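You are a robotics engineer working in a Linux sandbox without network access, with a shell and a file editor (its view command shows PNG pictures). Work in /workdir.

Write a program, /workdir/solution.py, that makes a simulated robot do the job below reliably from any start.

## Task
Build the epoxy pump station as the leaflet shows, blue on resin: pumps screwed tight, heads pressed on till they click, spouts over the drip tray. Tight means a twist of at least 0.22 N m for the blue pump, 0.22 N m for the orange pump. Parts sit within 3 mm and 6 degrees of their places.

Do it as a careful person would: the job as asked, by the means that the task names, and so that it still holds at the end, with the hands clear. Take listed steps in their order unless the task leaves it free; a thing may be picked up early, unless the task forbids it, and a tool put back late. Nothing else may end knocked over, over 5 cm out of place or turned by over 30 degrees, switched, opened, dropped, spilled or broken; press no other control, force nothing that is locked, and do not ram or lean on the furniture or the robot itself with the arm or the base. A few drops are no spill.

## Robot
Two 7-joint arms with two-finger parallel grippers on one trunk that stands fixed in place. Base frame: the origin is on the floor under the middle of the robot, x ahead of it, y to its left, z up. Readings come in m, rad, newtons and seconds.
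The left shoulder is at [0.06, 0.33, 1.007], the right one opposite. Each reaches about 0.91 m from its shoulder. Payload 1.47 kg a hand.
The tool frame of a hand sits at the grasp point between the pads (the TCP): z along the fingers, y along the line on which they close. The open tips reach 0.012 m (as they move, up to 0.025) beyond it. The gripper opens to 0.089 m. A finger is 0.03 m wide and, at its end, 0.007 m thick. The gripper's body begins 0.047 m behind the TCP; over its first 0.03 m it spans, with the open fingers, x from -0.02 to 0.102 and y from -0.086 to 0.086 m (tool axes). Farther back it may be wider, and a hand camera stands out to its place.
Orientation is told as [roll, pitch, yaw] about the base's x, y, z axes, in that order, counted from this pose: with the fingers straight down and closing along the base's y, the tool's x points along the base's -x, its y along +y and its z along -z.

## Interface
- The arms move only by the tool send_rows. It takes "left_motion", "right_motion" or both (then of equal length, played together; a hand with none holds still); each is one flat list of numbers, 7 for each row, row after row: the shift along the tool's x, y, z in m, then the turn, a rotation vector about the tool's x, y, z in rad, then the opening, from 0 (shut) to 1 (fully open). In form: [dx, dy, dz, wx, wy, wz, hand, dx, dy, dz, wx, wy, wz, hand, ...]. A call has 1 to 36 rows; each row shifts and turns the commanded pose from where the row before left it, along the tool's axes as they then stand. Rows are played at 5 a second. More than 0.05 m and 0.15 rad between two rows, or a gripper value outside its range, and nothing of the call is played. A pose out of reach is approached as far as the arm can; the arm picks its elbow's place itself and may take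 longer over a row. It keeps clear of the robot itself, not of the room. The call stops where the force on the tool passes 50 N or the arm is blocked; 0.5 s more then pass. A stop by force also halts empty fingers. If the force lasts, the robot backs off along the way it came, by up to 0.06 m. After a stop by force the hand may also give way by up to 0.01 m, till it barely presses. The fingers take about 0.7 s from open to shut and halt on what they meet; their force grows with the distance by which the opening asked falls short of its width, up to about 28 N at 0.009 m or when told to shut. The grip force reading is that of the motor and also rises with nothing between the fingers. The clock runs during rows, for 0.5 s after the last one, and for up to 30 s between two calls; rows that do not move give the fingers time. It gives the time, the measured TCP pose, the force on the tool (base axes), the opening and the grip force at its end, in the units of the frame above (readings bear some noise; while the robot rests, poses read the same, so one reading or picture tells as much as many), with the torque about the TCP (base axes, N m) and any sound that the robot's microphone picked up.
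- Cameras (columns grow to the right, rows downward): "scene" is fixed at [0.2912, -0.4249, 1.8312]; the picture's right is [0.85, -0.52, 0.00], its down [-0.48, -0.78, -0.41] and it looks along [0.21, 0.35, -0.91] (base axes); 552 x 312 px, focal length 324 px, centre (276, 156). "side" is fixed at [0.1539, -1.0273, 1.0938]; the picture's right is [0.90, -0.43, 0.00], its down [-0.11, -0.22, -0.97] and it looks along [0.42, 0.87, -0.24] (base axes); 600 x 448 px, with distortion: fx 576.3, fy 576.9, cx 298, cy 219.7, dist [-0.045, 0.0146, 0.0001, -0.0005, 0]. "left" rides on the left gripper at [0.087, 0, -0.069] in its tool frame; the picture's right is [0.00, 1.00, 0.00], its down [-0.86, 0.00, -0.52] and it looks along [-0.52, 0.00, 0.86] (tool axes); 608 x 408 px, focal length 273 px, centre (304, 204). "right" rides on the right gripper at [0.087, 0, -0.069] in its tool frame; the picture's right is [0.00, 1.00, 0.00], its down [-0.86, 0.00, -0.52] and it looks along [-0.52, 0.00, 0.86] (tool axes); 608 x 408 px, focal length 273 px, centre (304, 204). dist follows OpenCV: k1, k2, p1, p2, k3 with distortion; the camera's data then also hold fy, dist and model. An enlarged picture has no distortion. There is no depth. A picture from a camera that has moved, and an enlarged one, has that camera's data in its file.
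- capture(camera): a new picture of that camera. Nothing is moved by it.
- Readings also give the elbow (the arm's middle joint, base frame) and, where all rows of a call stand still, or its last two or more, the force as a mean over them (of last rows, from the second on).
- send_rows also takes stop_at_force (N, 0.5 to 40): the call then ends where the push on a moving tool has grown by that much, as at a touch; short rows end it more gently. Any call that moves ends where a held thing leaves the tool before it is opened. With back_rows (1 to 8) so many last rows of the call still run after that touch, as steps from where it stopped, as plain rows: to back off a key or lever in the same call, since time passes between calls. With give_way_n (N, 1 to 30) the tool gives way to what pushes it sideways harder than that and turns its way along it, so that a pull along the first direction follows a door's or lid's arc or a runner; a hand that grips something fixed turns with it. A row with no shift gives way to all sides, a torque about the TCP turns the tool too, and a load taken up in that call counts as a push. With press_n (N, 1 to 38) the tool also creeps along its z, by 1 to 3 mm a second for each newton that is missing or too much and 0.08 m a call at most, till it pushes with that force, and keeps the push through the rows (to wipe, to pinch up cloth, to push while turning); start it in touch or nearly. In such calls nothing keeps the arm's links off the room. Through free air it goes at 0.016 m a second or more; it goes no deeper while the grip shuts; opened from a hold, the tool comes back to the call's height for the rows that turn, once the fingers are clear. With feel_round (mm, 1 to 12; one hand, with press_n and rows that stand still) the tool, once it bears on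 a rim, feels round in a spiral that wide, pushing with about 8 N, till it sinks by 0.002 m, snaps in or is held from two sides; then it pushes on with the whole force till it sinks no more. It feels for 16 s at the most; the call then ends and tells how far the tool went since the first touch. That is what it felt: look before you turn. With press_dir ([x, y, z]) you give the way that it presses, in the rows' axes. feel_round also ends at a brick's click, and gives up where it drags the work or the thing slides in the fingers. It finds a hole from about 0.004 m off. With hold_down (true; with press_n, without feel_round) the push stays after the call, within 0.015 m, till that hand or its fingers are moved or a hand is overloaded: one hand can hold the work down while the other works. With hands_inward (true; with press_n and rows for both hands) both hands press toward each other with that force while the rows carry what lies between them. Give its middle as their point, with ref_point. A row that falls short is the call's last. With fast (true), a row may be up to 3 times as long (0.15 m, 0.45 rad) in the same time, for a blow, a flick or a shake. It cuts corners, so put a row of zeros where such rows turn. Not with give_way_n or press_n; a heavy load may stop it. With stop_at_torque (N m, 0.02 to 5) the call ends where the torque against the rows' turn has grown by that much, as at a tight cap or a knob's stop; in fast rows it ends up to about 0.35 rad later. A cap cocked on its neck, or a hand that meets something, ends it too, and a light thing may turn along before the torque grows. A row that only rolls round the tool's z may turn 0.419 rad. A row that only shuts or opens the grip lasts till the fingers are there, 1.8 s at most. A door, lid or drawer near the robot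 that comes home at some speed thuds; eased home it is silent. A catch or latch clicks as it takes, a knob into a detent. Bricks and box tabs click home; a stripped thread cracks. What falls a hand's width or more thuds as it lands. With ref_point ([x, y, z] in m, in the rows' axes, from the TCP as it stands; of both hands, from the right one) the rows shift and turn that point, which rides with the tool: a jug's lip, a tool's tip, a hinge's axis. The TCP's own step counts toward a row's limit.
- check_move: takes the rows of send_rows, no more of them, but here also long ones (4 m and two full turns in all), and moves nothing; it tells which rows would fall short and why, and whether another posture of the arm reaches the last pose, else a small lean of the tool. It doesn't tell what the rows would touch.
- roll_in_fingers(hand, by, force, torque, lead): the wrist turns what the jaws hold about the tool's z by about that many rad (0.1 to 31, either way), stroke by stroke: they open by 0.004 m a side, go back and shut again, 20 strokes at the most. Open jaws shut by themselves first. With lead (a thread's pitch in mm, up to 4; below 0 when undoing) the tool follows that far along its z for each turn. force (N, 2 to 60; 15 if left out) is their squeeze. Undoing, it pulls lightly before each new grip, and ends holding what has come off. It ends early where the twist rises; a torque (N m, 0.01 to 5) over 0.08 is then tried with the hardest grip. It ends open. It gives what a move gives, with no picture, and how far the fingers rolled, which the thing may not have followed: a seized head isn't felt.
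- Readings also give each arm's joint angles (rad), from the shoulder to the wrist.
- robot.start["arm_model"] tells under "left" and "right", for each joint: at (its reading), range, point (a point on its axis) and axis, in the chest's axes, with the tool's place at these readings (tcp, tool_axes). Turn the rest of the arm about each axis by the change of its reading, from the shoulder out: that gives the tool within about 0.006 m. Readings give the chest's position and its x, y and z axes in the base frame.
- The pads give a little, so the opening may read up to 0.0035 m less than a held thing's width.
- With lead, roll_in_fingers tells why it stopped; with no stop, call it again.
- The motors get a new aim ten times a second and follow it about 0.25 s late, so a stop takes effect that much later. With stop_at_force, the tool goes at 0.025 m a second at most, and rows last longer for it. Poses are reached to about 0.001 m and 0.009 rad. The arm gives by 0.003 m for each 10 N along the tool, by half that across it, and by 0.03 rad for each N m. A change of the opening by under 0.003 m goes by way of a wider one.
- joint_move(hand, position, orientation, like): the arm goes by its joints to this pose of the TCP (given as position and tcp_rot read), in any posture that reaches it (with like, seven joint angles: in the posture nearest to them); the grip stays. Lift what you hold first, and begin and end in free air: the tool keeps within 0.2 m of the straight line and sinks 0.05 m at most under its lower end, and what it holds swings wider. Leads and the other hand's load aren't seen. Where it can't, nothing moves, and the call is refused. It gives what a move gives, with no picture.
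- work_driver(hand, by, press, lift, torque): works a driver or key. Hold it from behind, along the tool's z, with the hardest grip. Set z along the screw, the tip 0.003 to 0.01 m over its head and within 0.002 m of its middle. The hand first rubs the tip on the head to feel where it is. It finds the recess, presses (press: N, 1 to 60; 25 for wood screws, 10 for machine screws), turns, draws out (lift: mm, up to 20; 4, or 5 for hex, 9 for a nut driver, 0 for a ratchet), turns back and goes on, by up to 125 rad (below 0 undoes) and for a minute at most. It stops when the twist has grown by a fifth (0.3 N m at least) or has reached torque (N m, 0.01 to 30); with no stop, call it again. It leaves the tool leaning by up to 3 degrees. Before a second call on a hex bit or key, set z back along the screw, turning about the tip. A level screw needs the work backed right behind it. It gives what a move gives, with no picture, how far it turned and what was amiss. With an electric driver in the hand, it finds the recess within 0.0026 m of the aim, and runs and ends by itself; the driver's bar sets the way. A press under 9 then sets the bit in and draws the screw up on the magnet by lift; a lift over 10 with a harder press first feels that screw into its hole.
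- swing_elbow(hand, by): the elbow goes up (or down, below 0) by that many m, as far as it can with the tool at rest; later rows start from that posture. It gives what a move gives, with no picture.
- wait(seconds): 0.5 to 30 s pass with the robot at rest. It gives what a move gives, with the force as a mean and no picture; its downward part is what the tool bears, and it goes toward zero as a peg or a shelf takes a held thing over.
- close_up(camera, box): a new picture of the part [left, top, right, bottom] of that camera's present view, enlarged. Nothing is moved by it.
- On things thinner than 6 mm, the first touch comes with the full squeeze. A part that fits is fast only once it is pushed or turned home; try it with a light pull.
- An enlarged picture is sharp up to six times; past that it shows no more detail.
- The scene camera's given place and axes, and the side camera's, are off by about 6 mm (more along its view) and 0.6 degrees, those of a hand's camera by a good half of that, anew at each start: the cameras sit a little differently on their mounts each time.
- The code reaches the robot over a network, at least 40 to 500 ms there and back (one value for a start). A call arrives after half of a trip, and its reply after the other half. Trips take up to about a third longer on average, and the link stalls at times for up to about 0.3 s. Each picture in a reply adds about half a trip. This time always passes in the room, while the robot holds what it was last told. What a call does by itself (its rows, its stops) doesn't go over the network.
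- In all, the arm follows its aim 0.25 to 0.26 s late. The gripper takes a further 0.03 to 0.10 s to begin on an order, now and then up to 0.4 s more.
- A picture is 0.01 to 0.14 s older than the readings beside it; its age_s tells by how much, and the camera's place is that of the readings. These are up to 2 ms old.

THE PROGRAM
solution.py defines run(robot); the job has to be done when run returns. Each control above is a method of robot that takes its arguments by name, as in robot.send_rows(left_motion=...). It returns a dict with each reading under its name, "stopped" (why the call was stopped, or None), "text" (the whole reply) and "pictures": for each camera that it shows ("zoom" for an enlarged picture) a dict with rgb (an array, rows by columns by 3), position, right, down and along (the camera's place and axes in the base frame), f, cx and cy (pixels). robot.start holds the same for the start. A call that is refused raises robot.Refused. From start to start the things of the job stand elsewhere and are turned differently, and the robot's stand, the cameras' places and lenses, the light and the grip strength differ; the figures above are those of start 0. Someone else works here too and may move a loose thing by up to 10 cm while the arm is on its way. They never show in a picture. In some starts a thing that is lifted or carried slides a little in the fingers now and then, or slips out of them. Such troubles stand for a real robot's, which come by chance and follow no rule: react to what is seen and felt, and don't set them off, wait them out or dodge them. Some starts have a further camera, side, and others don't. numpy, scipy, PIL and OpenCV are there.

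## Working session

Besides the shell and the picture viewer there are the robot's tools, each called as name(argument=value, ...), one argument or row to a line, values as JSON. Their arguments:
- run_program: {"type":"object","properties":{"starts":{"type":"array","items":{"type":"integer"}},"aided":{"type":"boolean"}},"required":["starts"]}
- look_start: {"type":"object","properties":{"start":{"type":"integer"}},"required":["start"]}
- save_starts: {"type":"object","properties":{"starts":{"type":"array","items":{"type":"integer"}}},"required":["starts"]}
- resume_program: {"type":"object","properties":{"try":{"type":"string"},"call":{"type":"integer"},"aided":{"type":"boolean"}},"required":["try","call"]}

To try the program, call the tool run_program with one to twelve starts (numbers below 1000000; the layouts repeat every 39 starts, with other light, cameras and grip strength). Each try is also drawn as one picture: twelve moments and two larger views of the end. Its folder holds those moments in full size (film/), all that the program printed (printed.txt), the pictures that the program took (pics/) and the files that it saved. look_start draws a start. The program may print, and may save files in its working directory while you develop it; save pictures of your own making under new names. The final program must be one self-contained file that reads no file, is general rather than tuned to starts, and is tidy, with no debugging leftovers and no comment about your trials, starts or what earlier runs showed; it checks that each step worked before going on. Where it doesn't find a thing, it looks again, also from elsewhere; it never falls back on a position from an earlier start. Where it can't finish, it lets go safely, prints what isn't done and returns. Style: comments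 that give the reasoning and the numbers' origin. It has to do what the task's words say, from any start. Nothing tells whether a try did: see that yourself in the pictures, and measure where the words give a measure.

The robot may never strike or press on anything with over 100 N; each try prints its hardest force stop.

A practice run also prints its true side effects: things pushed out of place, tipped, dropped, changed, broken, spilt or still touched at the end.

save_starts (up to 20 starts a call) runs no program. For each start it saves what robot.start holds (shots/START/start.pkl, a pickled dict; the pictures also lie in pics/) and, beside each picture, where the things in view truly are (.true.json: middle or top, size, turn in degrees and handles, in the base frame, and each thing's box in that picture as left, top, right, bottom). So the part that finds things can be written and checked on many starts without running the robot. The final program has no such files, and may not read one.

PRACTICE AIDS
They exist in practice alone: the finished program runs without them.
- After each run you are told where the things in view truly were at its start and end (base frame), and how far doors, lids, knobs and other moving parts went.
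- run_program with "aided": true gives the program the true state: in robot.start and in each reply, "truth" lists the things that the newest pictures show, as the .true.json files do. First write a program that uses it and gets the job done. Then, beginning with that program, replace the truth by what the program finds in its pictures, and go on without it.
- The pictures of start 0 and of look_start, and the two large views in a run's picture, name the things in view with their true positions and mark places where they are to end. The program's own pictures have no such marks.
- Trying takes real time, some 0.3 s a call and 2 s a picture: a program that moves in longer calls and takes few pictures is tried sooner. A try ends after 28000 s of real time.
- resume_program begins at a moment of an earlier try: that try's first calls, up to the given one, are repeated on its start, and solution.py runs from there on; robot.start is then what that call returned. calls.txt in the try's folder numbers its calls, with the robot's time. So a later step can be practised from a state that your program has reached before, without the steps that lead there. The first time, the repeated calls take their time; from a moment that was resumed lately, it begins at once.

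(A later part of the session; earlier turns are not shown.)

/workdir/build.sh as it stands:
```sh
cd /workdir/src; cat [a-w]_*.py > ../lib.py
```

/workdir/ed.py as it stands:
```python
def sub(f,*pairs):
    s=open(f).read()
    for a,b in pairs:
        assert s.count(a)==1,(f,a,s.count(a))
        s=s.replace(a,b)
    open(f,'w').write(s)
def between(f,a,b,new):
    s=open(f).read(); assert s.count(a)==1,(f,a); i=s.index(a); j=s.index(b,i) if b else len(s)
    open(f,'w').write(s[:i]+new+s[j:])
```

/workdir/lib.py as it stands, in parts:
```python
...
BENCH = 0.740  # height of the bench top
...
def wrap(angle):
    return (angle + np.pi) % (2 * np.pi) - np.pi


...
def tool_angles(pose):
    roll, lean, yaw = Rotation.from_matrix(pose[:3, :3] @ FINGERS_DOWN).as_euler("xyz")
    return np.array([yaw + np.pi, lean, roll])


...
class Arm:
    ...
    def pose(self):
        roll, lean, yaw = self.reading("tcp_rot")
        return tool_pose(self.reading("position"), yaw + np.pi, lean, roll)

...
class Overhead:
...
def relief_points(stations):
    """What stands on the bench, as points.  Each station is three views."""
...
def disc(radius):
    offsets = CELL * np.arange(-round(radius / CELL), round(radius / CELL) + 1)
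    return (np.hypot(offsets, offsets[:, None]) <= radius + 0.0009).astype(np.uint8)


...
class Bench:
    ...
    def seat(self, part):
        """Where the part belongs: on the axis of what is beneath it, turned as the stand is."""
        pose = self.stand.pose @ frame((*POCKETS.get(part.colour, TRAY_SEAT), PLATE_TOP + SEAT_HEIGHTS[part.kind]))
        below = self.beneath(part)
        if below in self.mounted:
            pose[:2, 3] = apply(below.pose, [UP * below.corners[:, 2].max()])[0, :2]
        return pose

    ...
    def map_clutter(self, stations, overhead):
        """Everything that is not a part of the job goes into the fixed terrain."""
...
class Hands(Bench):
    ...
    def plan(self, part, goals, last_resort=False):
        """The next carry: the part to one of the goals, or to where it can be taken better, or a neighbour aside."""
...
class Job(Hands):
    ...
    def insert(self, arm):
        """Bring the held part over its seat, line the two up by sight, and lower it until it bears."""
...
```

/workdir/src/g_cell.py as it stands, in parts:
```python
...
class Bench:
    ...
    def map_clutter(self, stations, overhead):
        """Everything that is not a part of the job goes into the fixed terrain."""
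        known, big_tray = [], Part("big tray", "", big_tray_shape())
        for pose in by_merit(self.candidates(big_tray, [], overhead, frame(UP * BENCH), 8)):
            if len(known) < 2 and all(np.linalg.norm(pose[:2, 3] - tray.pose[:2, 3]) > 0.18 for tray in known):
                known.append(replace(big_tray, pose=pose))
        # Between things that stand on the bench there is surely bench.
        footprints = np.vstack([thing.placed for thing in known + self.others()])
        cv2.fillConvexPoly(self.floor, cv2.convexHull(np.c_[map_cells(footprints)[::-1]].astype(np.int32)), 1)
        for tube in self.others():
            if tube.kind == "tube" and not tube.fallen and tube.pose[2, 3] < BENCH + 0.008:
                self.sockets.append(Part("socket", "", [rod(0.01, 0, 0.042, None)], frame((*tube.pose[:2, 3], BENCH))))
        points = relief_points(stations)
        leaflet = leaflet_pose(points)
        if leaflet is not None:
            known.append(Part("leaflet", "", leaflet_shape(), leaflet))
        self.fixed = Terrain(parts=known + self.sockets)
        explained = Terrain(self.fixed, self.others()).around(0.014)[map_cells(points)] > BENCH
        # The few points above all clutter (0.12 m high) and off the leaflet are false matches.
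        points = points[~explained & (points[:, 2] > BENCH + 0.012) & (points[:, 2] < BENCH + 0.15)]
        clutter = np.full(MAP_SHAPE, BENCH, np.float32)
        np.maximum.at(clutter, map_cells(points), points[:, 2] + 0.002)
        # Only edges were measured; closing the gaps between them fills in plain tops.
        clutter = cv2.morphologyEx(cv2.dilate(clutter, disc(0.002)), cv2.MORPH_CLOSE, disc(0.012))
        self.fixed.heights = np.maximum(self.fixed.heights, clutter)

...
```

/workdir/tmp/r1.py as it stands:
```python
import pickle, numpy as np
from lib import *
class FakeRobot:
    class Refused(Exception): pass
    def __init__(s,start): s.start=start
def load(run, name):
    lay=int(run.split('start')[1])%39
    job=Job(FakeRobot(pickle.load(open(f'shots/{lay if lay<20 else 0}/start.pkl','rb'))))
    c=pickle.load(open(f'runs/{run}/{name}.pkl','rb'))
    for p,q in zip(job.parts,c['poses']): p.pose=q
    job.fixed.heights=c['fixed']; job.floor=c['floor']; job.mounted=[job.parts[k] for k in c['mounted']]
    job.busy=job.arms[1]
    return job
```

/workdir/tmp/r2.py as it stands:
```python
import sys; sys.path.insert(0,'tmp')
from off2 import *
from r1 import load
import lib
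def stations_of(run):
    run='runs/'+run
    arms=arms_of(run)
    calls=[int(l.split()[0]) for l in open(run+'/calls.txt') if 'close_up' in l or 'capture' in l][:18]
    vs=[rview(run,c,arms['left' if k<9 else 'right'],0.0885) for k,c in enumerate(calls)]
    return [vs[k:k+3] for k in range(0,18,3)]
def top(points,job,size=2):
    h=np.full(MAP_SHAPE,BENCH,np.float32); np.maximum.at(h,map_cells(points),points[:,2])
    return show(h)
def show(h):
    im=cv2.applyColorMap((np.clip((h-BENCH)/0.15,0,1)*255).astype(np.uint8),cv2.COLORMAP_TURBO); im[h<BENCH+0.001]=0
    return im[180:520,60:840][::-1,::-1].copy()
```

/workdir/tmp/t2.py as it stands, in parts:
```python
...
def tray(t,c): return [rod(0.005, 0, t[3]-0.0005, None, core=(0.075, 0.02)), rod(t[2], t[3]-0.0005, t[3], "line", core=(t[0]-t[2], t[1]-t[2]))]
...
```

View /workdir/tmp/a.png

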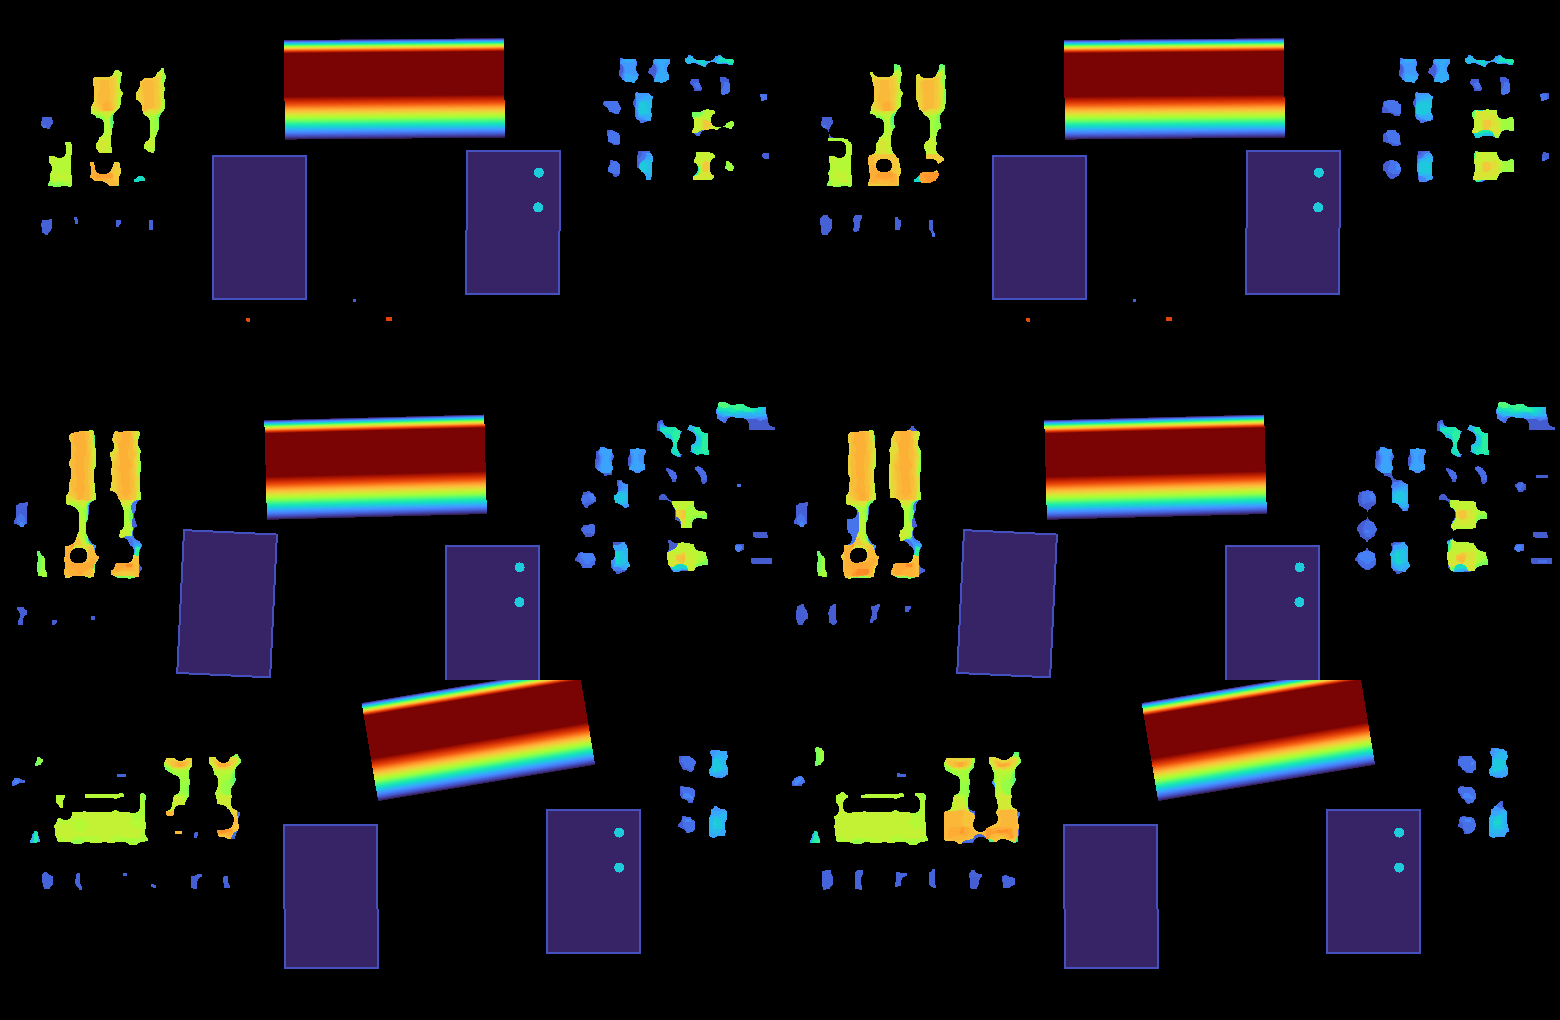

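```bash
cd /workdir && cat > tmp/r4.py <<'E'
import sys,os; sys.path.insert(0,'tmp')
from r2 import *
for run in os.environ['RUNS'].split():
    st=stations_of(run); job=load(run,'stock'); old=job.fixed.heights.copy()
    job.map_clutter(st,Overhead([v for s in st for v in s]))
    new=job.fixed.heights; floor=job.floor>0
    extra=(new>old+0.01)&floor&(cv2.dilate(old,disc(0.03))<BENCH+0.014)
    b=job.bottles['blue']; pl=job.plan(b,[job.seat(b)])
    print(run,'new isolated cells inside the work floor',extra.sum(),'max h %.3f'%(new[extra].max()-BENCH if extra.any() else 0),'| bottle',pl.arm.side,'%.1f'%pl.cost,np.degrees(wrap(tool_angles(pl.start@pl.grasp)))[:2],flush=True)
    cv2.imwrite(f'tmp/map_{run}.png',cv2.resize(show(new),None,fx=.6,fy=.6,interpolation=cv2.INTER_AREA))
E
(RUNS="028_start133 028_start161 028_start162 028_start168 028_start128 028_start130 028_start132 028_start134" OMP_NUM_THREADS=1 python - < tmp/r4.py > tmp/o1 2>&1 & RUNS="027_start117 027_start118 027_start119 027_start120 027_start121 027_start124 027_start125" OMP_NUM_THREADS=1 python - < tmp/r4.py > tmp/o2 2>&1; wait); cat tmp/o1 tmp/o2 | cut -c1-150; python - <<'E'
import cv2,glob,numpy as np
ims=[cv2.imread(f) for f in sorted(glob.glob('/workdir/tmp/map_*.png'))][:15]
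cv2.imwrite('/workdir/tmp/a.png',np.vstack([np.hstack(ims[k:k+3]) for k in range(0,15,3)]))
E
```

```text
028_start133 new isolated cells inside the work floor 2 max h 0.013 | bottle left 0.2 [70.6   8.97]
028_start161 new isolated cells inside the work floor 20 max h 0.015 | bottle right 0.0 [35.22 -0.23]
028_start162 new isolated cells inside the work floor 2 max h 0.013 | bottle left 0.2 [-46.06   0.12]
028_start168 new isolated cells inside the work floor 0 max h 0.000 | bottle right 0.1 [5.12 0.03]
028_start128 new isolated cells inside the work floor 3 max h 0.013 | bottle left 0.3 [65.16  8.96]
028_start130 new isolated cells inside the work floor 1 max h 0.013 | bottle left 0.2 [15.65  8.63]
028_start132 new isolated cells inside the work floor 9 max h 0.013 | bottle left 0.2 [-30.27   8.6 ]
028_start134 new isolated cells inside the work floor 2 max h 0.013 | bottle left 1.4 [-24.59  25.74]
027_start117 new isolated cells inside the work floor 4 max h 0.013 | bottle left 0.0 [-8.06 -0.08]
027_start118 new isolated cells inside the work floor 2 max h 0.013 | bottle right 0.9 [46.   17.43]
027_start119 new isolated cells inside the work floor 0 max h 0.000 | bottle left 0.0 [-49.64  -0.11]
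027_start120 new isolated cells inside the work floor 9 max h 0.013 | bottle right 0.0 [16.34 -0.31]
027_start121 new isolated cells inside the work floor 1 max h 0.013 | bottle left 0.0 [-50.58  -0.02]
027_start124 new isolated cells inside the work floor 1 max h 0.013 | bottle left 0.0 [-17.33  -0.03]
027_start125 new isolated cells inside the work floor 1 max h 0.013 | bottle right 0.0 [64.94  0.04]
```

View /workdir/tmp/a.png

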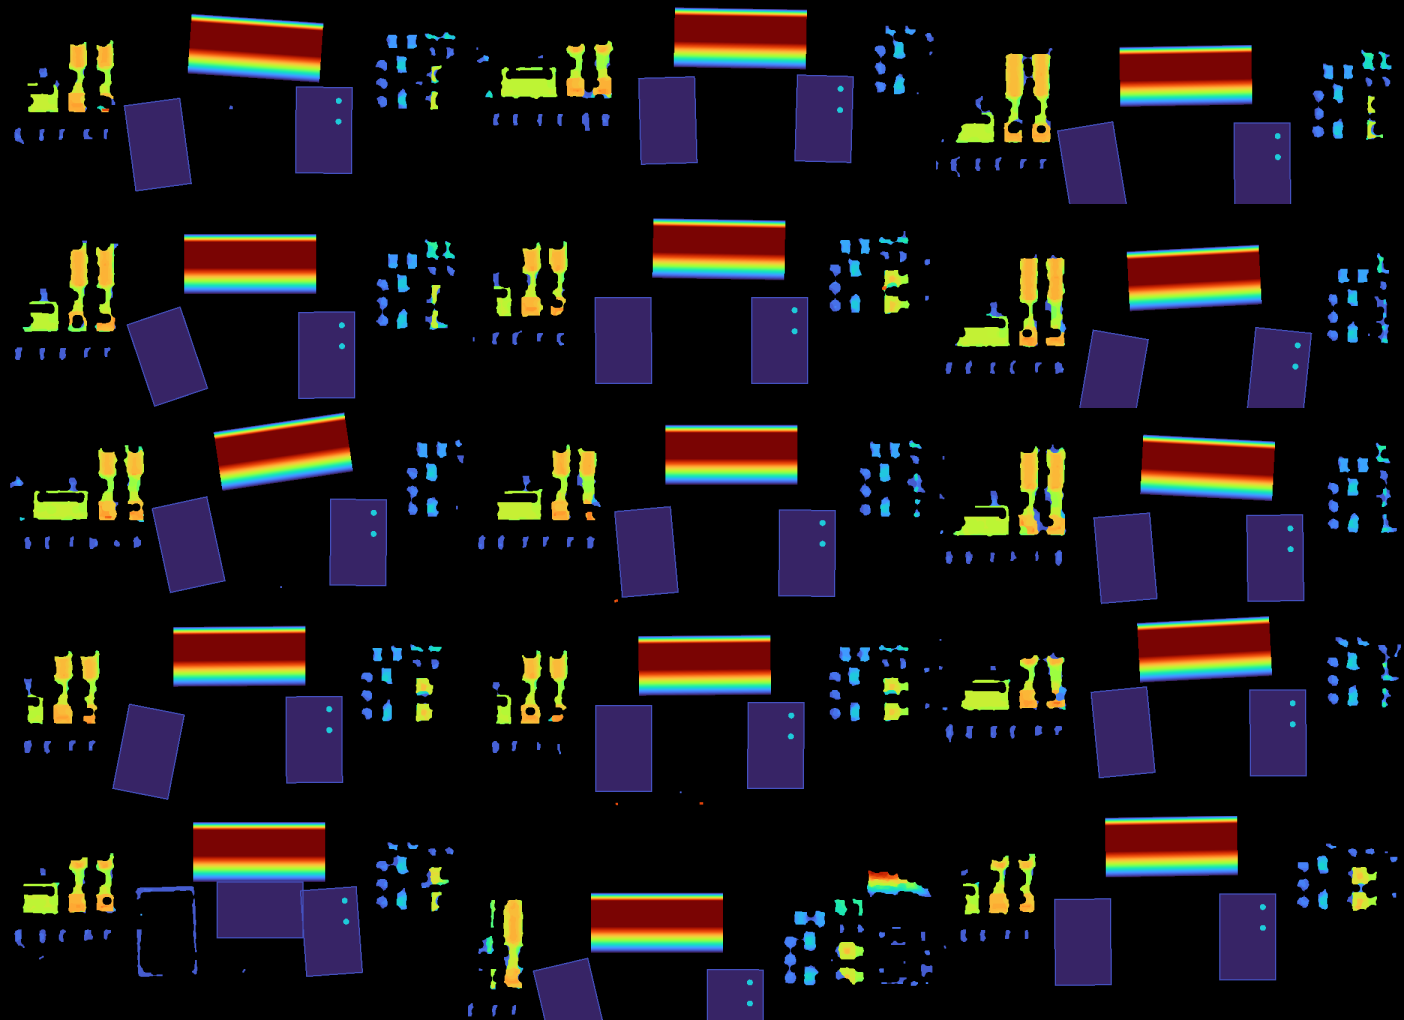

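```bash
cd /workdir && python - <<'E'
from ed import *
sub('src/g_cell.py',
 ('''            if len(known) < 2 and all(np.linalg.norm(pose[:2, 3] - tray.pose[:2, 3]) > 0.18 for tray in known):
''','''            apart = min(np.linalg.norm(pose[:2, 3] - thing.pose[:2, 3]) for thing in (self.stand, *known))
            if len(known) < 2 and apart > 0.17:  # any nearer, the two would overlap
'''))
E
sh build.sh; RUNS="028_start161" OMP_NUM_THREADS=1 python - < tmp/r4.py; cp tmp/map_028_start161.png tmp/a.png; OMP_NUM_THREADS=1 python - <<'E'
import sys,resource; sys.path.insert(0,'tmp')
from r2 import *
st=stations_of('028_start161'); a=resource.getrusage(0).ru_maxrss; t0=time.time(); relief_points(st); print(a/1e3,resource.getrusage(0).ru_maxrss/1e3,time.time()-t0)
E
```

```text
028_start161 new isolated cells inside the work floor 103 max h 0.015 | bottle right 0.0 [35.22 -0.23]
139.8 244.64 14.257156610488892
```

View /workdir/tmp/a.png

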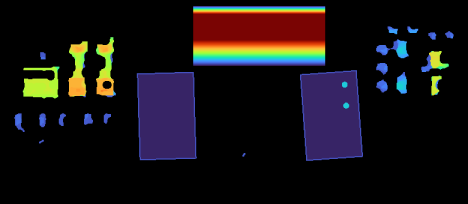

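```bash
cd /workdir && sh build.sh && cp lib.py solution.py && python -c "import solution" && wc -l solution.py && grep -n -i -E 'trial|truth|aided|debug|earlier run|open\(|pickle|imwrite' solution.py; awk 'length>120' solution.py; cp solution.py tmp/final_a.py
```

```text
1836 solution.py
```

run_program(
  starts=[20,21,22,23,24,25,26,27,28,29],
)

```text
start 20: the program ran to its end; ended at 805 s after 427 calls; force stops 0; side effects: none; picture: runs/029_start20/film.png
truly, at the start (base frame, m): pump stand middle [0.686, -0.072, 0.761], turned -93.0 degrees; steel drip tray middle [0.533, 0.154, 0.752], turned -90.0 degrees; resin dispenser bottle middle [0.666, 0.208, 0.805], turned -154.0 degrees; dip tube middle [0.665, -0.41, 0.807], turned -90.0 degrees; hardener dispenser bottle middle [0.716, 0.302, 0.801], turned -70.0 degrees; dip tube middle [0.735, -0.41, 0.807], turned -90.0 degrees; blue pump middle [0.468, -0.23, 0.771], turned -174.0 degrees; blue pump head middle [0.507, -0.089, 0.752], turned -67.0 degrees; orange pump middle [0.563, -0.212, 0.771], turned 174.0 degrees; orange pump head middle [0.768, -0.263, 0.752], turned -56.0 degrees; bottle tray middle [0.618, 0.153, 0.746], turned -90.0 degrees; red lead middle [0.536, 0.403, 0.743]; pump tray middle [0.635, -0.36, 0.76], turned -90.0 degrees; red plug middle [0.64, 0.37, 0.747], turned -90.0 degrees
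truly, at the end (base frame, m): pump stand middle [0.686, -0.072, 0.761], turned -93.0 degrees; steel drip tray middle [0.647, -0.069, 0.757], turned -93.0 degrees; resin dispenser bottle middle [0.724, -0.024, 0.81], turned 176.0 degrees; dip tube middle [0.725, -0.024, 0.825], turned -48.0 degrees; hardener dispenser bottle middle [0.718, -0.123, 0.81], turned -4.0 degrees; dip tube middle [0.718, -0.123, 0.825], turned -79.0 degrees; blue pump middle [0.724, -0.024, 0.889], turned -118.0 degrees; blue pump head middle [0.698, -0.022, 0.92], turned -93.0 degrees; orange pump middle [0.718, -0.123, 0.889], turned 98.0 degrees; orange pump head middle [0.693, -0.122, 0.921], turned -94.0 degrees; yellow lead middle [0.536, 0.551, 0.743]
The pump station is built.

start 21: the program ran to its end; ended at 804 s after 401 calls; force stops 0; side effects: none; picture: runs/029_start21/film.png
truly, at the start (base frame, m): pump stand middle [0.625, -0.145, 0.761], turned 123.0 degrees; steel drip tray middle [0.475, 0.117, 0.752], turned -91.0 degrees; resin dispenser bottle middle [0.445, -0.159, 0.801], turned -144.0 degrees; dip tube middle [0.615, -0.46, 0.807], turned -90.0 degrees; hardener dispenser bottle middle [0.877, 0.146, 0.801], turned -168.0 degrees; dip tube middle [0.685, -0.46, 0.807], turned -90.0 degrees; blue pump middle [0.679, -0.54, 0.771], turned -151.0 degrees; blue pump head middle [0.512, -0.591, 0.752], turned -58.0 degrees; orange pump middle [0.607, -0.386, 0.775], turned 59.0 degrees; orange pump head middle [0.496, -0.418, 0.756], turned -44.0 degrees; pump tray middle [0.585, -0.41, 0.76], turned -90.0 degrees; bottle tray middle [0.56, 0.116, 0.746], turned -91.0 degrees; thumb nut middle [0.7, -0.595, 0.75], turned -90.0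 degrees; thumb nut middle [0.76, -0.595, 0.75], turned -90.0 degrees
truly, at the end (base frame, m): pump stand middle [0.625, -0.145, 0.761], turned 123.0 degrees; steel drip tray middle [0.66, -0.123, 0.757], turned -57.0 degrees; resin dispenser bottle middle [0.624, -0.206, 0.81], turned -147.0 degrees; dip tube middle [0.623, -0.205, 0.825], turned -59.0 degrees; hardener dispenser bottle middle [0.569, -0.122, 0.81], turned -147.0 degrees; dip tube middle [0.569, -0.122, 0.825], turned -56.0 degrees; blue pump middle [0.624, -0.206, 0.889], turned -57.0 degrees; blue pump head middle [0.645, -0.192, 0.92], turned 123.0 degrees; orange pump middle [0.569, -0.122, 0.889], turned 63.0 degrees; orange pump head middle [0.59, -0.108, 0.921], turned 123.0 degrees; yellow lead middle [0.486, 0.501, 0.743]
The pump station is built.

start 22: the program ran to its end; ended at 957 s after 416 calls; force stops 0; side effects: none; picture: runs/029_start22/film.png
truly, at the start (base frame, m): pump stand middle [0.714, -0.059, 0.761], turned 74.0 degrees; steel drip tray middle [0.55, 0.262, 0.752], turned -93.0 degrees; resin dispenser bottle middle [0.538, 0.071, 0.801], turned -33.0 degrees; dip tube middle [0.699, -0.349, 0.807], turned -91.0 degrees; hardener dispenser bottle middle [0.725, 0.24, 0.805], turned -173.0 degrees; dip tube middle [0.769, -0.35, 0.807], turned -91.0 degrees; blue pump middle [0.513, -0.01, 0.771], turned -29.0 degrees; blue pump head middle [0.571, -0.347, 0.756], turned -124.0 degrees; orange pump middle [0.647, -0.443, 0.771], turned -56.0 degrees; orange pump head middle [0.561, -0.264, 0.756], turned 130.0 degrees; bottle tray middle [0.635, 0.258, 0.746], turned -93.0 degrees; pump tray middle [0.67, -0.298, 0.76], turned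 -91.0 degrees; red lead middle [0.536, 0.453, 0.743]
truly, at the end (base frame, m): pump stand middle [0.714, -0.059, 0.761], turned 74.0 degrees; steel drip tray middle [0.753, -0.071, 0.757], turned -106.0 degrees; resin dispenser bottle middle [0.667, -0.097, 0.81], turned -106.0 degrees; dip tube middle [0.667, -0.097, 0.825], turned -94.0 degrees; hardener dispenser bottle middle [0.695, -0.002, 0.81], turned 164.0 degrees; dip tube middle [0.694, -0.002, 0.825], turned -63.0 degrees; blue pump middle [0.667, -0.097, 0.889], turned -52.0 degrees; blue pump head middle [0.691, -0.104, 0.92], turned 74.0 degrees; orange pump middle [0.695, -0.002, 0.889], turned -82.0 degrees; orange pump head middle [0.719, -0.009, 0.92], turned 74.0 degrees; yellow lead middle [0.536, 0.601, 0.743]; red lead middle [0.536, 0.453, 0.743]
Looking again: the blue pump is not where it was.
The pump station is built.

start 23: the program ran to its end; ended at 864 s after 406 calls; force stops 0; side effects: none; picture: runs/029_start23/film.png
truly, at the start (base frame, m): pump stand middle [0.565, -0.114, 0.761], turned 58.0 degrees; steel drip tray middle [0.568, 0.153, 0.752], turned -82.0 degrees; resin dispenser bottle middle [0.712, 0.119, 0.805], turned -37.0 degrees; dip tube middle [0.665, -0.41, 0.807], turned -90.0 degrees; hardener dispenser bottle middle [0.658, 0.215, 0.805], turned 109.0 degrees; dip tube middle [0.735, -0.41, 0.807], turned -90.0 degrees; blue pump middle [0.6, -0.313, 0.775], turned 26.0 degrees; blue pump head middle [0.523, -0.415, 0.756], turned 150.0 degrees; orange pump middle [0.653, -0.489, 0.771], turned 71.0 degrees; orange pump head middle [0.753, -0.245, 0.752], turned -38.0 degrees; bottle tray middle [0.652, 0.165, 0.746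], turned -82.0 degrees; red lead middle [0.536, 0.403, 0.743]; red plug middle [0.64, 0.37, 0.747], turned -90.0 degrees; pump tray middle [0.635, -0.36, 0.76], turned -90.0 degrees
truly, at the end (base frame, m): pump stand middle [0.565, -0.114, 0.761], turned 58.0 degrees; steel drip tray middle [0.599, -0.134, 0.757], turned -122.0 degrees; resin dispenser bottle middle [0.51, -0.138, 0.81], turned -32.0 degrees; dip tube middle [0.51, -0.138, 0.825], turned -49.0 degrees; hardener dispenser bottle middle [0.562, -0.053, 0.81], turned -32.0 degrees; dip tube middle [0.563, -0.053, 0.825], turned -64.0 degrees; blue pump middle [0.51, -0.138, 0.889], turned -50.0 degrees; blue pump head middle [0.531, -0.152, 0.921], turned 58.0 degrees; orange pump middle [0.562, -0.053, 0.889], turned 175.0 degrees; orange pump head middle [0.584, -0.067, 0.92], turned 58.0 degrees; yellow lead middle [0.536, 0.551, 0.743]
The pump station is built.

start 24: the program ran to its end; ended at 761 s after 385 calls; force stops 0; side effects: none; picture: runs/029_start24/film.png
truly, at the start (base frame, m): pump stand middle [0.638, -0.09, 0.761], turned -73.0 degrees; steel drip tray middle [0.587, 0.124, 0.752], turned -178.0 degrees; resin dispenser bottle middle [0.449, 0.038, 0.801], turned -90.0 degrees; dip tube middle [0.651, -0.39, 0.807], turned -88.0 degrees; hardener dispenser bottle middle [0.609, 0.307, 0.801], turned -132.0 degrees; dip tube middle [0.721, -0.387, 0.807], turned -88.0 degrees; blue pump middle [0.439, -0.088, 0.771], turned -33.0 degrees; blue pump head middle [0.548, -0.341, 0.756], turned 128.0 degrees; orange pump middle [0.401, -0.234, 0.771], turned 38.0 degrees; orange pump head middle [0.557, -0.547, 0.752], turned -43.0 degrees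; bottle tray middle [0.585, 0.16, 0.746], turned -90.0 degrees; pump tray middle [0.619, -0.341, 0.76], turned -88.0 degrees; red lead middle [0.486, 0.403, 0.743]; red plug middle [0.59, 0.37, 0.747], turned -90.0 degrees; red plug middle [0.59, 0.436, 0.747], turned -90.0 degrees
truly, at the end (base frame, m): pump stand middle [0.638, -0.09, 0.761], turned -73.0 degrees; steel drip tray middle [0.599, -0.103, 0.757], turned 107.0 degrees; resin dispenser bottle middle [0.656, -0.032, 0.81], turned -73.0 degrees; dip tube middle [0.657, -0.033, 0.825], turned -56.0 degrees; hardener dispenser bottle middle [0.686, -0.128, 0.81], turned -163.0 degrees; dip tube middle [0.685, -0.127, 0.825], turned -71.0 degrees; blue pump middle [0.656, -0.032, 0.889], turned -44.0 degrees; blue pump head middle [0.632, -0.04, 0.921], turned -72.0 degrees; orange pump middle [0.686, -0.128, 0.889], turned -16.0 degrees; orange pump head middle [0.661, -0.136, 0.921], turned -72.0 degrees; yellow lead middle [0.486, 0.551, 0.743]; red lead middle [0.486, 0.403, 0.743]
The pump station is built.

start 25: the program ran to its end; ended at 827 s after 394 calls; force stops 0; side effects: none; picture: runs/029_start25/film.png
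truly, at the start (base frame, m): pump stand middle [0.494, -0.081, 0.761], turned 27.0 degrees; steel drip tray middle [0.388, 0.176, 0.752], turned -88.0 degrees; resin dispenser bottle middle [0.562, 0.187, 0.805], turned -105.0 degrees; dip tube middle [0.5, -0.412, 0.807], turned -91.0 degrees; hardener dispenser bottle middle [0.484, 0.216, 0.805], turned -78.0 degrees; dip tube middle [0.57, -0.412, 0.807], turned -91.0 degrees; blue pump middle [0.357, -0.404, 0.775], turned 54.0 degrees; blue pump head middle [0.606, -0.332, 0.756], turned 116.0 degrees; orange pump middle [0.544, -0.246, 0.771], turned 45.0 degrees; orange pump head middle [0.374, -0.29, 0.756], turned -171.0 degrees; bottle tray middle [0.473, 0.179, 0.746], turned -88.0 degrees; pump tray middle [0.471, -0.361, 0.76], turned -91.0 degrees; red plug middle [0.49, 0.37, 0.747], turned -90.0 degrees; red lead middle [0.386, 0.403, 0.743]; red plug middle [0.49, 0.436, 0.747], turned -90.0 degrees; thumb nut middle [0.6, -0.545, 0.75], turned -90.0 degrees
truly, at the end (base frame, m): pump stand middle [0.494, -0.081, 0.761], turned 27.0 degrees; steel drip tray middle [0.511, -0.118, 0.757], turned -153.0 degrees; resin dispenser bottle middle [0.434, -0.072, 0.81], turned -154.0 degrees; dip tube middle [0.524, -0.028, 0.825], turned -52.0 degrees; hardener dispenser bottle middle [0.523, -0.028, 0.81], turned -63.0 degrees; dip tube middle [0.433, -0.073, 0.825], turned -37.0 degrees; blue pump middle [0.434, -0.072, 0.889], turned 70.0 degrees; blue pump head middle [0.445, -0.095, 0.921], turned 26.0 degrees; orange pump middle [0.523, -0.028, 0.889], turned 148.0 degrees; orange pump head middle [0.534, -0.051, 0.92], turned 26.0 degrees; yellow lead middle [0.386, 0.551, 0.743]; red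 lead middle [0.386, 0.403, 0.743]; red plug middle [0.49, 0.37, 0.747], turned -90.0 degrees; pump tray middle [0.471, -0.361, 0.76], turned -90.0 degrees
The pump station is built.

start 26: the program ran to its end; ended at 774 s after 367 calls; force stops 0; side effects: none; picture: runs/029_start26/film.png
truly, at the start (base frame, m): pump stand middle [0.557, 0.03, 0.761], turned -2.0 degrees; steel drip tray middle [0.46, 0.24, 0.752], turned -90.0 degrees; resin dispenser bottle middle [0.627, 0.248, 0.805], turned -118.0 degrees; dip tube middle [0.565, -0.31, 0.807], turned -90.0 degrees; hardener dispenser bottle middle [0.566, 0.393, 0.801], turned 84.0 degrees; dip tube middle [0.635, -0.31, 0.807], turned -90.0 degrees; blue pump middle [0.748, -0.33, 0.771], turned 171.0 degrees; blue pump head middle [0.511, -0.131, 0.752], turned 87.0 degrees; orange pump middle [0.428, -0.274, 0.775], turned -105.0 degrees; orange pump head middle [0.495, -0.336, 0.756], turned -77.0 degrees; spinner motor middle [0.655, -0.621, 0.788], turned -90.0 degrees; bottle tray middle [0.545, 0.239, 0.746], turned -90.0 degrees; spinner motor middle [0.74, -0.621, 0.788], turned -90.0 degrees; thumb nut middle [0.65, -0.445, 0.75], turned -90.0 degrees; support bridge middle [0.715, -0.51, 0.761], turned -90.0 degrees; thumb nut middle [0.71, -0.445, 0.75], turned -90.0 degrees
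truly, at the end (base frame, m): pump stand middle [0.557, 0.03, 0.761], turned -2.0 degrees; steel drip tray middle [0.557, -0.011, 0.757], turned -2.0 degrees; resin dispenser bottle middle [0.509, 0.066, 0.81], turned -92.0 degrees; dip tube middle [0.608, 0.062, 0.825], turned -65.0 degrees; hardener dispenser bottle middle [0.609, 0.063, 0.81], turned 88.0 degrees; dip tube middle [0.508, 0.066, 0.825], turned -47.0 degrees; blue pump middle [0.509, 0.066, 0.889], turned -172.0 degrees; blue pump head middle [0.508, 0.041, 0.92], turned -2.0 degrees; orange pump middle [0.609, 0.063, 0.889], turned 152.0 degrees; orange pump head middle [0.608, 0.037, 0.92], turned -2.0 degrees; red lead middle [0.436, 0.503, 0.743]; yellow lead middle [0.436, 0.651, 0.743]; red plug middle [0.54, 0.536, 0.747], turned -90.0 degrees; yellow plug middle [0.539, 0.618, 0.747], turned -90.0 degrees; red plug middle [0.54, 0.47, 0.747], turned -90.0 degrees; yellow plug middle [0.539, 0.684, 0.747], turned -90.0 degrees
The pump station is built.

start 27: the program ran to its end; ended at 784 s after 380 calls; force stops 0; side effects: none; picture: runs/029_start27/film.png
truly, at the start (base frame, m): pump stand middle [0.65, -0.129, 0.761], turned -80.0 degrees; steel drip tray middle [0.47, -0.106, 0.748], turned 96.0 degrees; resin dispenser bottle middle [0.646, 0.064, 0.805], turned -11.0 degrees; dip tube middle [0.639, -0.481, 0.807], turned -87.0 degrees; hardener dispenser bottle middle [0.586, 0.164, 0.805], turned 130.0 degrees; dip tube middle [0.709, -0.477, 0.807], turned -87.0 degrees; blue pump middle [0.407, -0.239, 0.771], turned 11.0 degrees; blue pump head middle [0.536, -0.498, 0.756], turned 106.0 degrees; orange pump middle [0.511, -0.288, 0.771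], turned -38.0 degrees; orange pump head middle [0.781, -0.464, 0.755], turned -129.0 degrees; bottle tray middle [0.606, 0.115, 0.746], turned -96.0 degrees; red lead middle [0.486, 0.353, 0.743]; red plug middle [0.59, 0.32, 0.747], turned -90.0 degrees; red plug middle [0.59, 0.386, 0.747], turned -90.0 degrees; yellow plug middle [0.59, 0.468, 0.747], turned -90.0 degrees
truly, at the end (base frame, m): pump stand middle [0.65, -0.129, 0.761], turned -80.0 degrees; steel drip tray middle [0.612, -0.137, 0.757], turned -79.0 degrees; resin dispenser bottle middle [0.676, -0.073, 0.81], turned 10.0 degrees; dip tube middle [0.676, -0.073, 0.825], turned -46.0 degrees; hardener dispenser bottle middle [0.693, -0.172, 0.81], turned 100.0 degrees; dip tube middle [0.693, -0.171, 0.825], turned -64.0 degrees; blue pump middle [0.676, -0.073, 0.889], turned 52.0 degrees; blue pump head middle [0.65, -0.078, 0.921], turned -80.0 degrees; orange pump middle [0.693, -0.172, 0.889], turned 22.0 degrees; orange pump head middle [0.668, -0.176, 0.921], turned -80.0 degrees; yellow lead middle [0.486, 0.501, 0.743]
The pump station is built.

start 28: the program ran to its end; ended at 808 s after 381 calls; force stops 0; side effects: none; picture: runs/029_start28/film.png
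truly, at the start (base frame, m): pump stand middle [0.528, -0.06, 0.761], turned 94.0 degrees; steel drip tray middle [0.417, 0.173, 0.752], turned -84.0 degrees; resin dispenser bottle middle [0.488, 0.245, 0.805], turned 100.0 degrees; dip tube middle [0.526, -0.35, 0.807], turned -87.0 degrees; hardener dispenser bottle middle [0.567, 0.139, 0.805], turned 165.0 degrees; dip tube middle [0.596, -0.346, 0.807], turned -87.0 degrees; blue pump middle [0.368, -0.124, 0.771], turned 85.0 degrees; blue pump head middle [0.355, -0.205, 0.752], turned 65.0 degrees; orange pump middle [0.502, -0.521, 0.771], turned 2.0 degrees; orange pump head middle [0.445, -0.318, 0.756], turned -101.0 degrees; pump tray middle [0.494, -0.301, 0.76], turned -87.0 degrees; bottle tray middle [0.502, 0.182, 0.746], turned -84.0 degrees; pump station leaflet middle [0.782, -0.17, 0.873], turned -87.0 degrees; thumb nut middle [0.6, -0.495, 0.75], turned -90.0 degrees
truly, at the end (base frame, m): pump stand middle [0.528, -0.06, 0.761], turned 94.0 degrees; steel drip tray middle [0.569, -0.058, 0.757], turned -86.0 degrees; resin dispenser bottle middle [0.497, -0.112, 0.81], turned 4.0 degrees; dip tube middle [0.489, -0.012, 0.825], turned -53.0 degrees; hardener dispenser bottle middle [0.49, -0.012, 0.81], turned -176.0 degrees; dip tube middle [0.497, -0.112, 0.825], turned -73.0 degrees; blue pump middle [0.497, -0.112, 0.889], turned 92.0 degrees; blue pump head middle [0.522, -0.11, 0.92], turned 95.0 degrees; orange pump middle [0.49, -0.012, 0.889], turned 75.0 degrees; orange pump head middle [0.515, -0.01, 0.921], turned 94.0 degrees; yellow lead middle [0.386, 0.601, 0.743]; red lead middle [0.386, 0.453, 0.743]; yellow plug middle [0.49, 0.568, 0.747], turned -90.0 degrees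; yellow plug middle [0.489, 0.634, 0.747], turned -90.0 degrees; red plug middle [0.49, 0.486, 0.747], turned -90.0 degrees; red plug middle [0.49, 0.42, 0.747], turned -90.0 degrees
The pump station is built.

start 29: the program ran to its end; ended at 789 s after 379 calls; force stops 0; side effects: none; picture: runs/029_start29/film.png
truly, at the start (base frame, m): pump stand middle [0.603, -0.052, 0.761], turned -156.0 degrees; steel drip tray middle [0.554, 0.223, 0.752], turned -92.0 degrees; resin dispenser bottle middle [0.641, 0.234, 0.805], turned 62.0 degrees; dip tube middle [0.665, -0.36, 0.807], turned -90.0 degrees; hardener dispenser bottle middle [0.729, 0.208, 0.805], turned -117.0 degrees; dip tube middle [0.735, -0.36, 0.807], turned -90.0 degrees; blue pump middle [0.803, -0.357, 0.771], turned 81.0 degrees; blue pump head middle [0.528, -0.42, 0.755], turned -122.0 degrees; orange pump middle [0.674, -0.479, 0.771], turned -85.0 degrees; orange pump head middle [0.556, -0.262, 0.756], turned -169.0 degrees; bottle tray middle [0.639, 0.219, 0.746], turned -92.0 degrees; red plug middle [0.64, 0.42, 0.747], turned -90.0 degrees; red lead middle [0.536, 0.453, 0.743]; pump station leaflet middle [0.912, -0.047, 0.873], turned -88.0 degrees
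truly, at the end (base frame, m): pump stand middle [0.603, -0.052, 0.761], turned -156.0 degrees; steel drip tray middle [0.587, -0.015, 0.757], turned 25.0 degrees; resin dispenser bottle middle [0.663, -0.063, 0.81], turned 23.0 degrees; dip tube middle [0.663, -0.064, 0.825], turned -68.0 degrees; hardener dispenser bottle middle [0.572, -0.104, 0.81], turned -157.0 degrees; dip tube middle [0.571, -0.104, 0.825], turned -73.0 degrees; blue pump middle [0.663, -0.063, 0.889], turned 94.0 degrees; blue pump head middle [0.653, -0.04, 0.921], turned -156.0 degrees; orange pump middle [0.572, -0.104, 0.889], turned -54.0 degrees; orange pump head middle [0.561, -0.081, 0.921], turned -156.0 degrees; yellow lead middle [0.536, 0.601, 0.743]; red lead middle [0.536, 0.453, 0.743]
Looking again: the blue head is not where it was.
The pump station is built.
```

```bash
cd /workdir && cmp solution.py lib.py && cmp solution.py tmp/final_a.py && wc -l solution.py && ls runs | tail -12 && ls runs/029_start22
```

```text
1836 solution.py
028_start162
028_start168
029_start20
029_start21
029_start22
029_start23
029_start24
029_start25
029_start26
029_start27
029_start28
029_start29
calls.txt
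film
film.png
pics
printed.txt
solution.py
```

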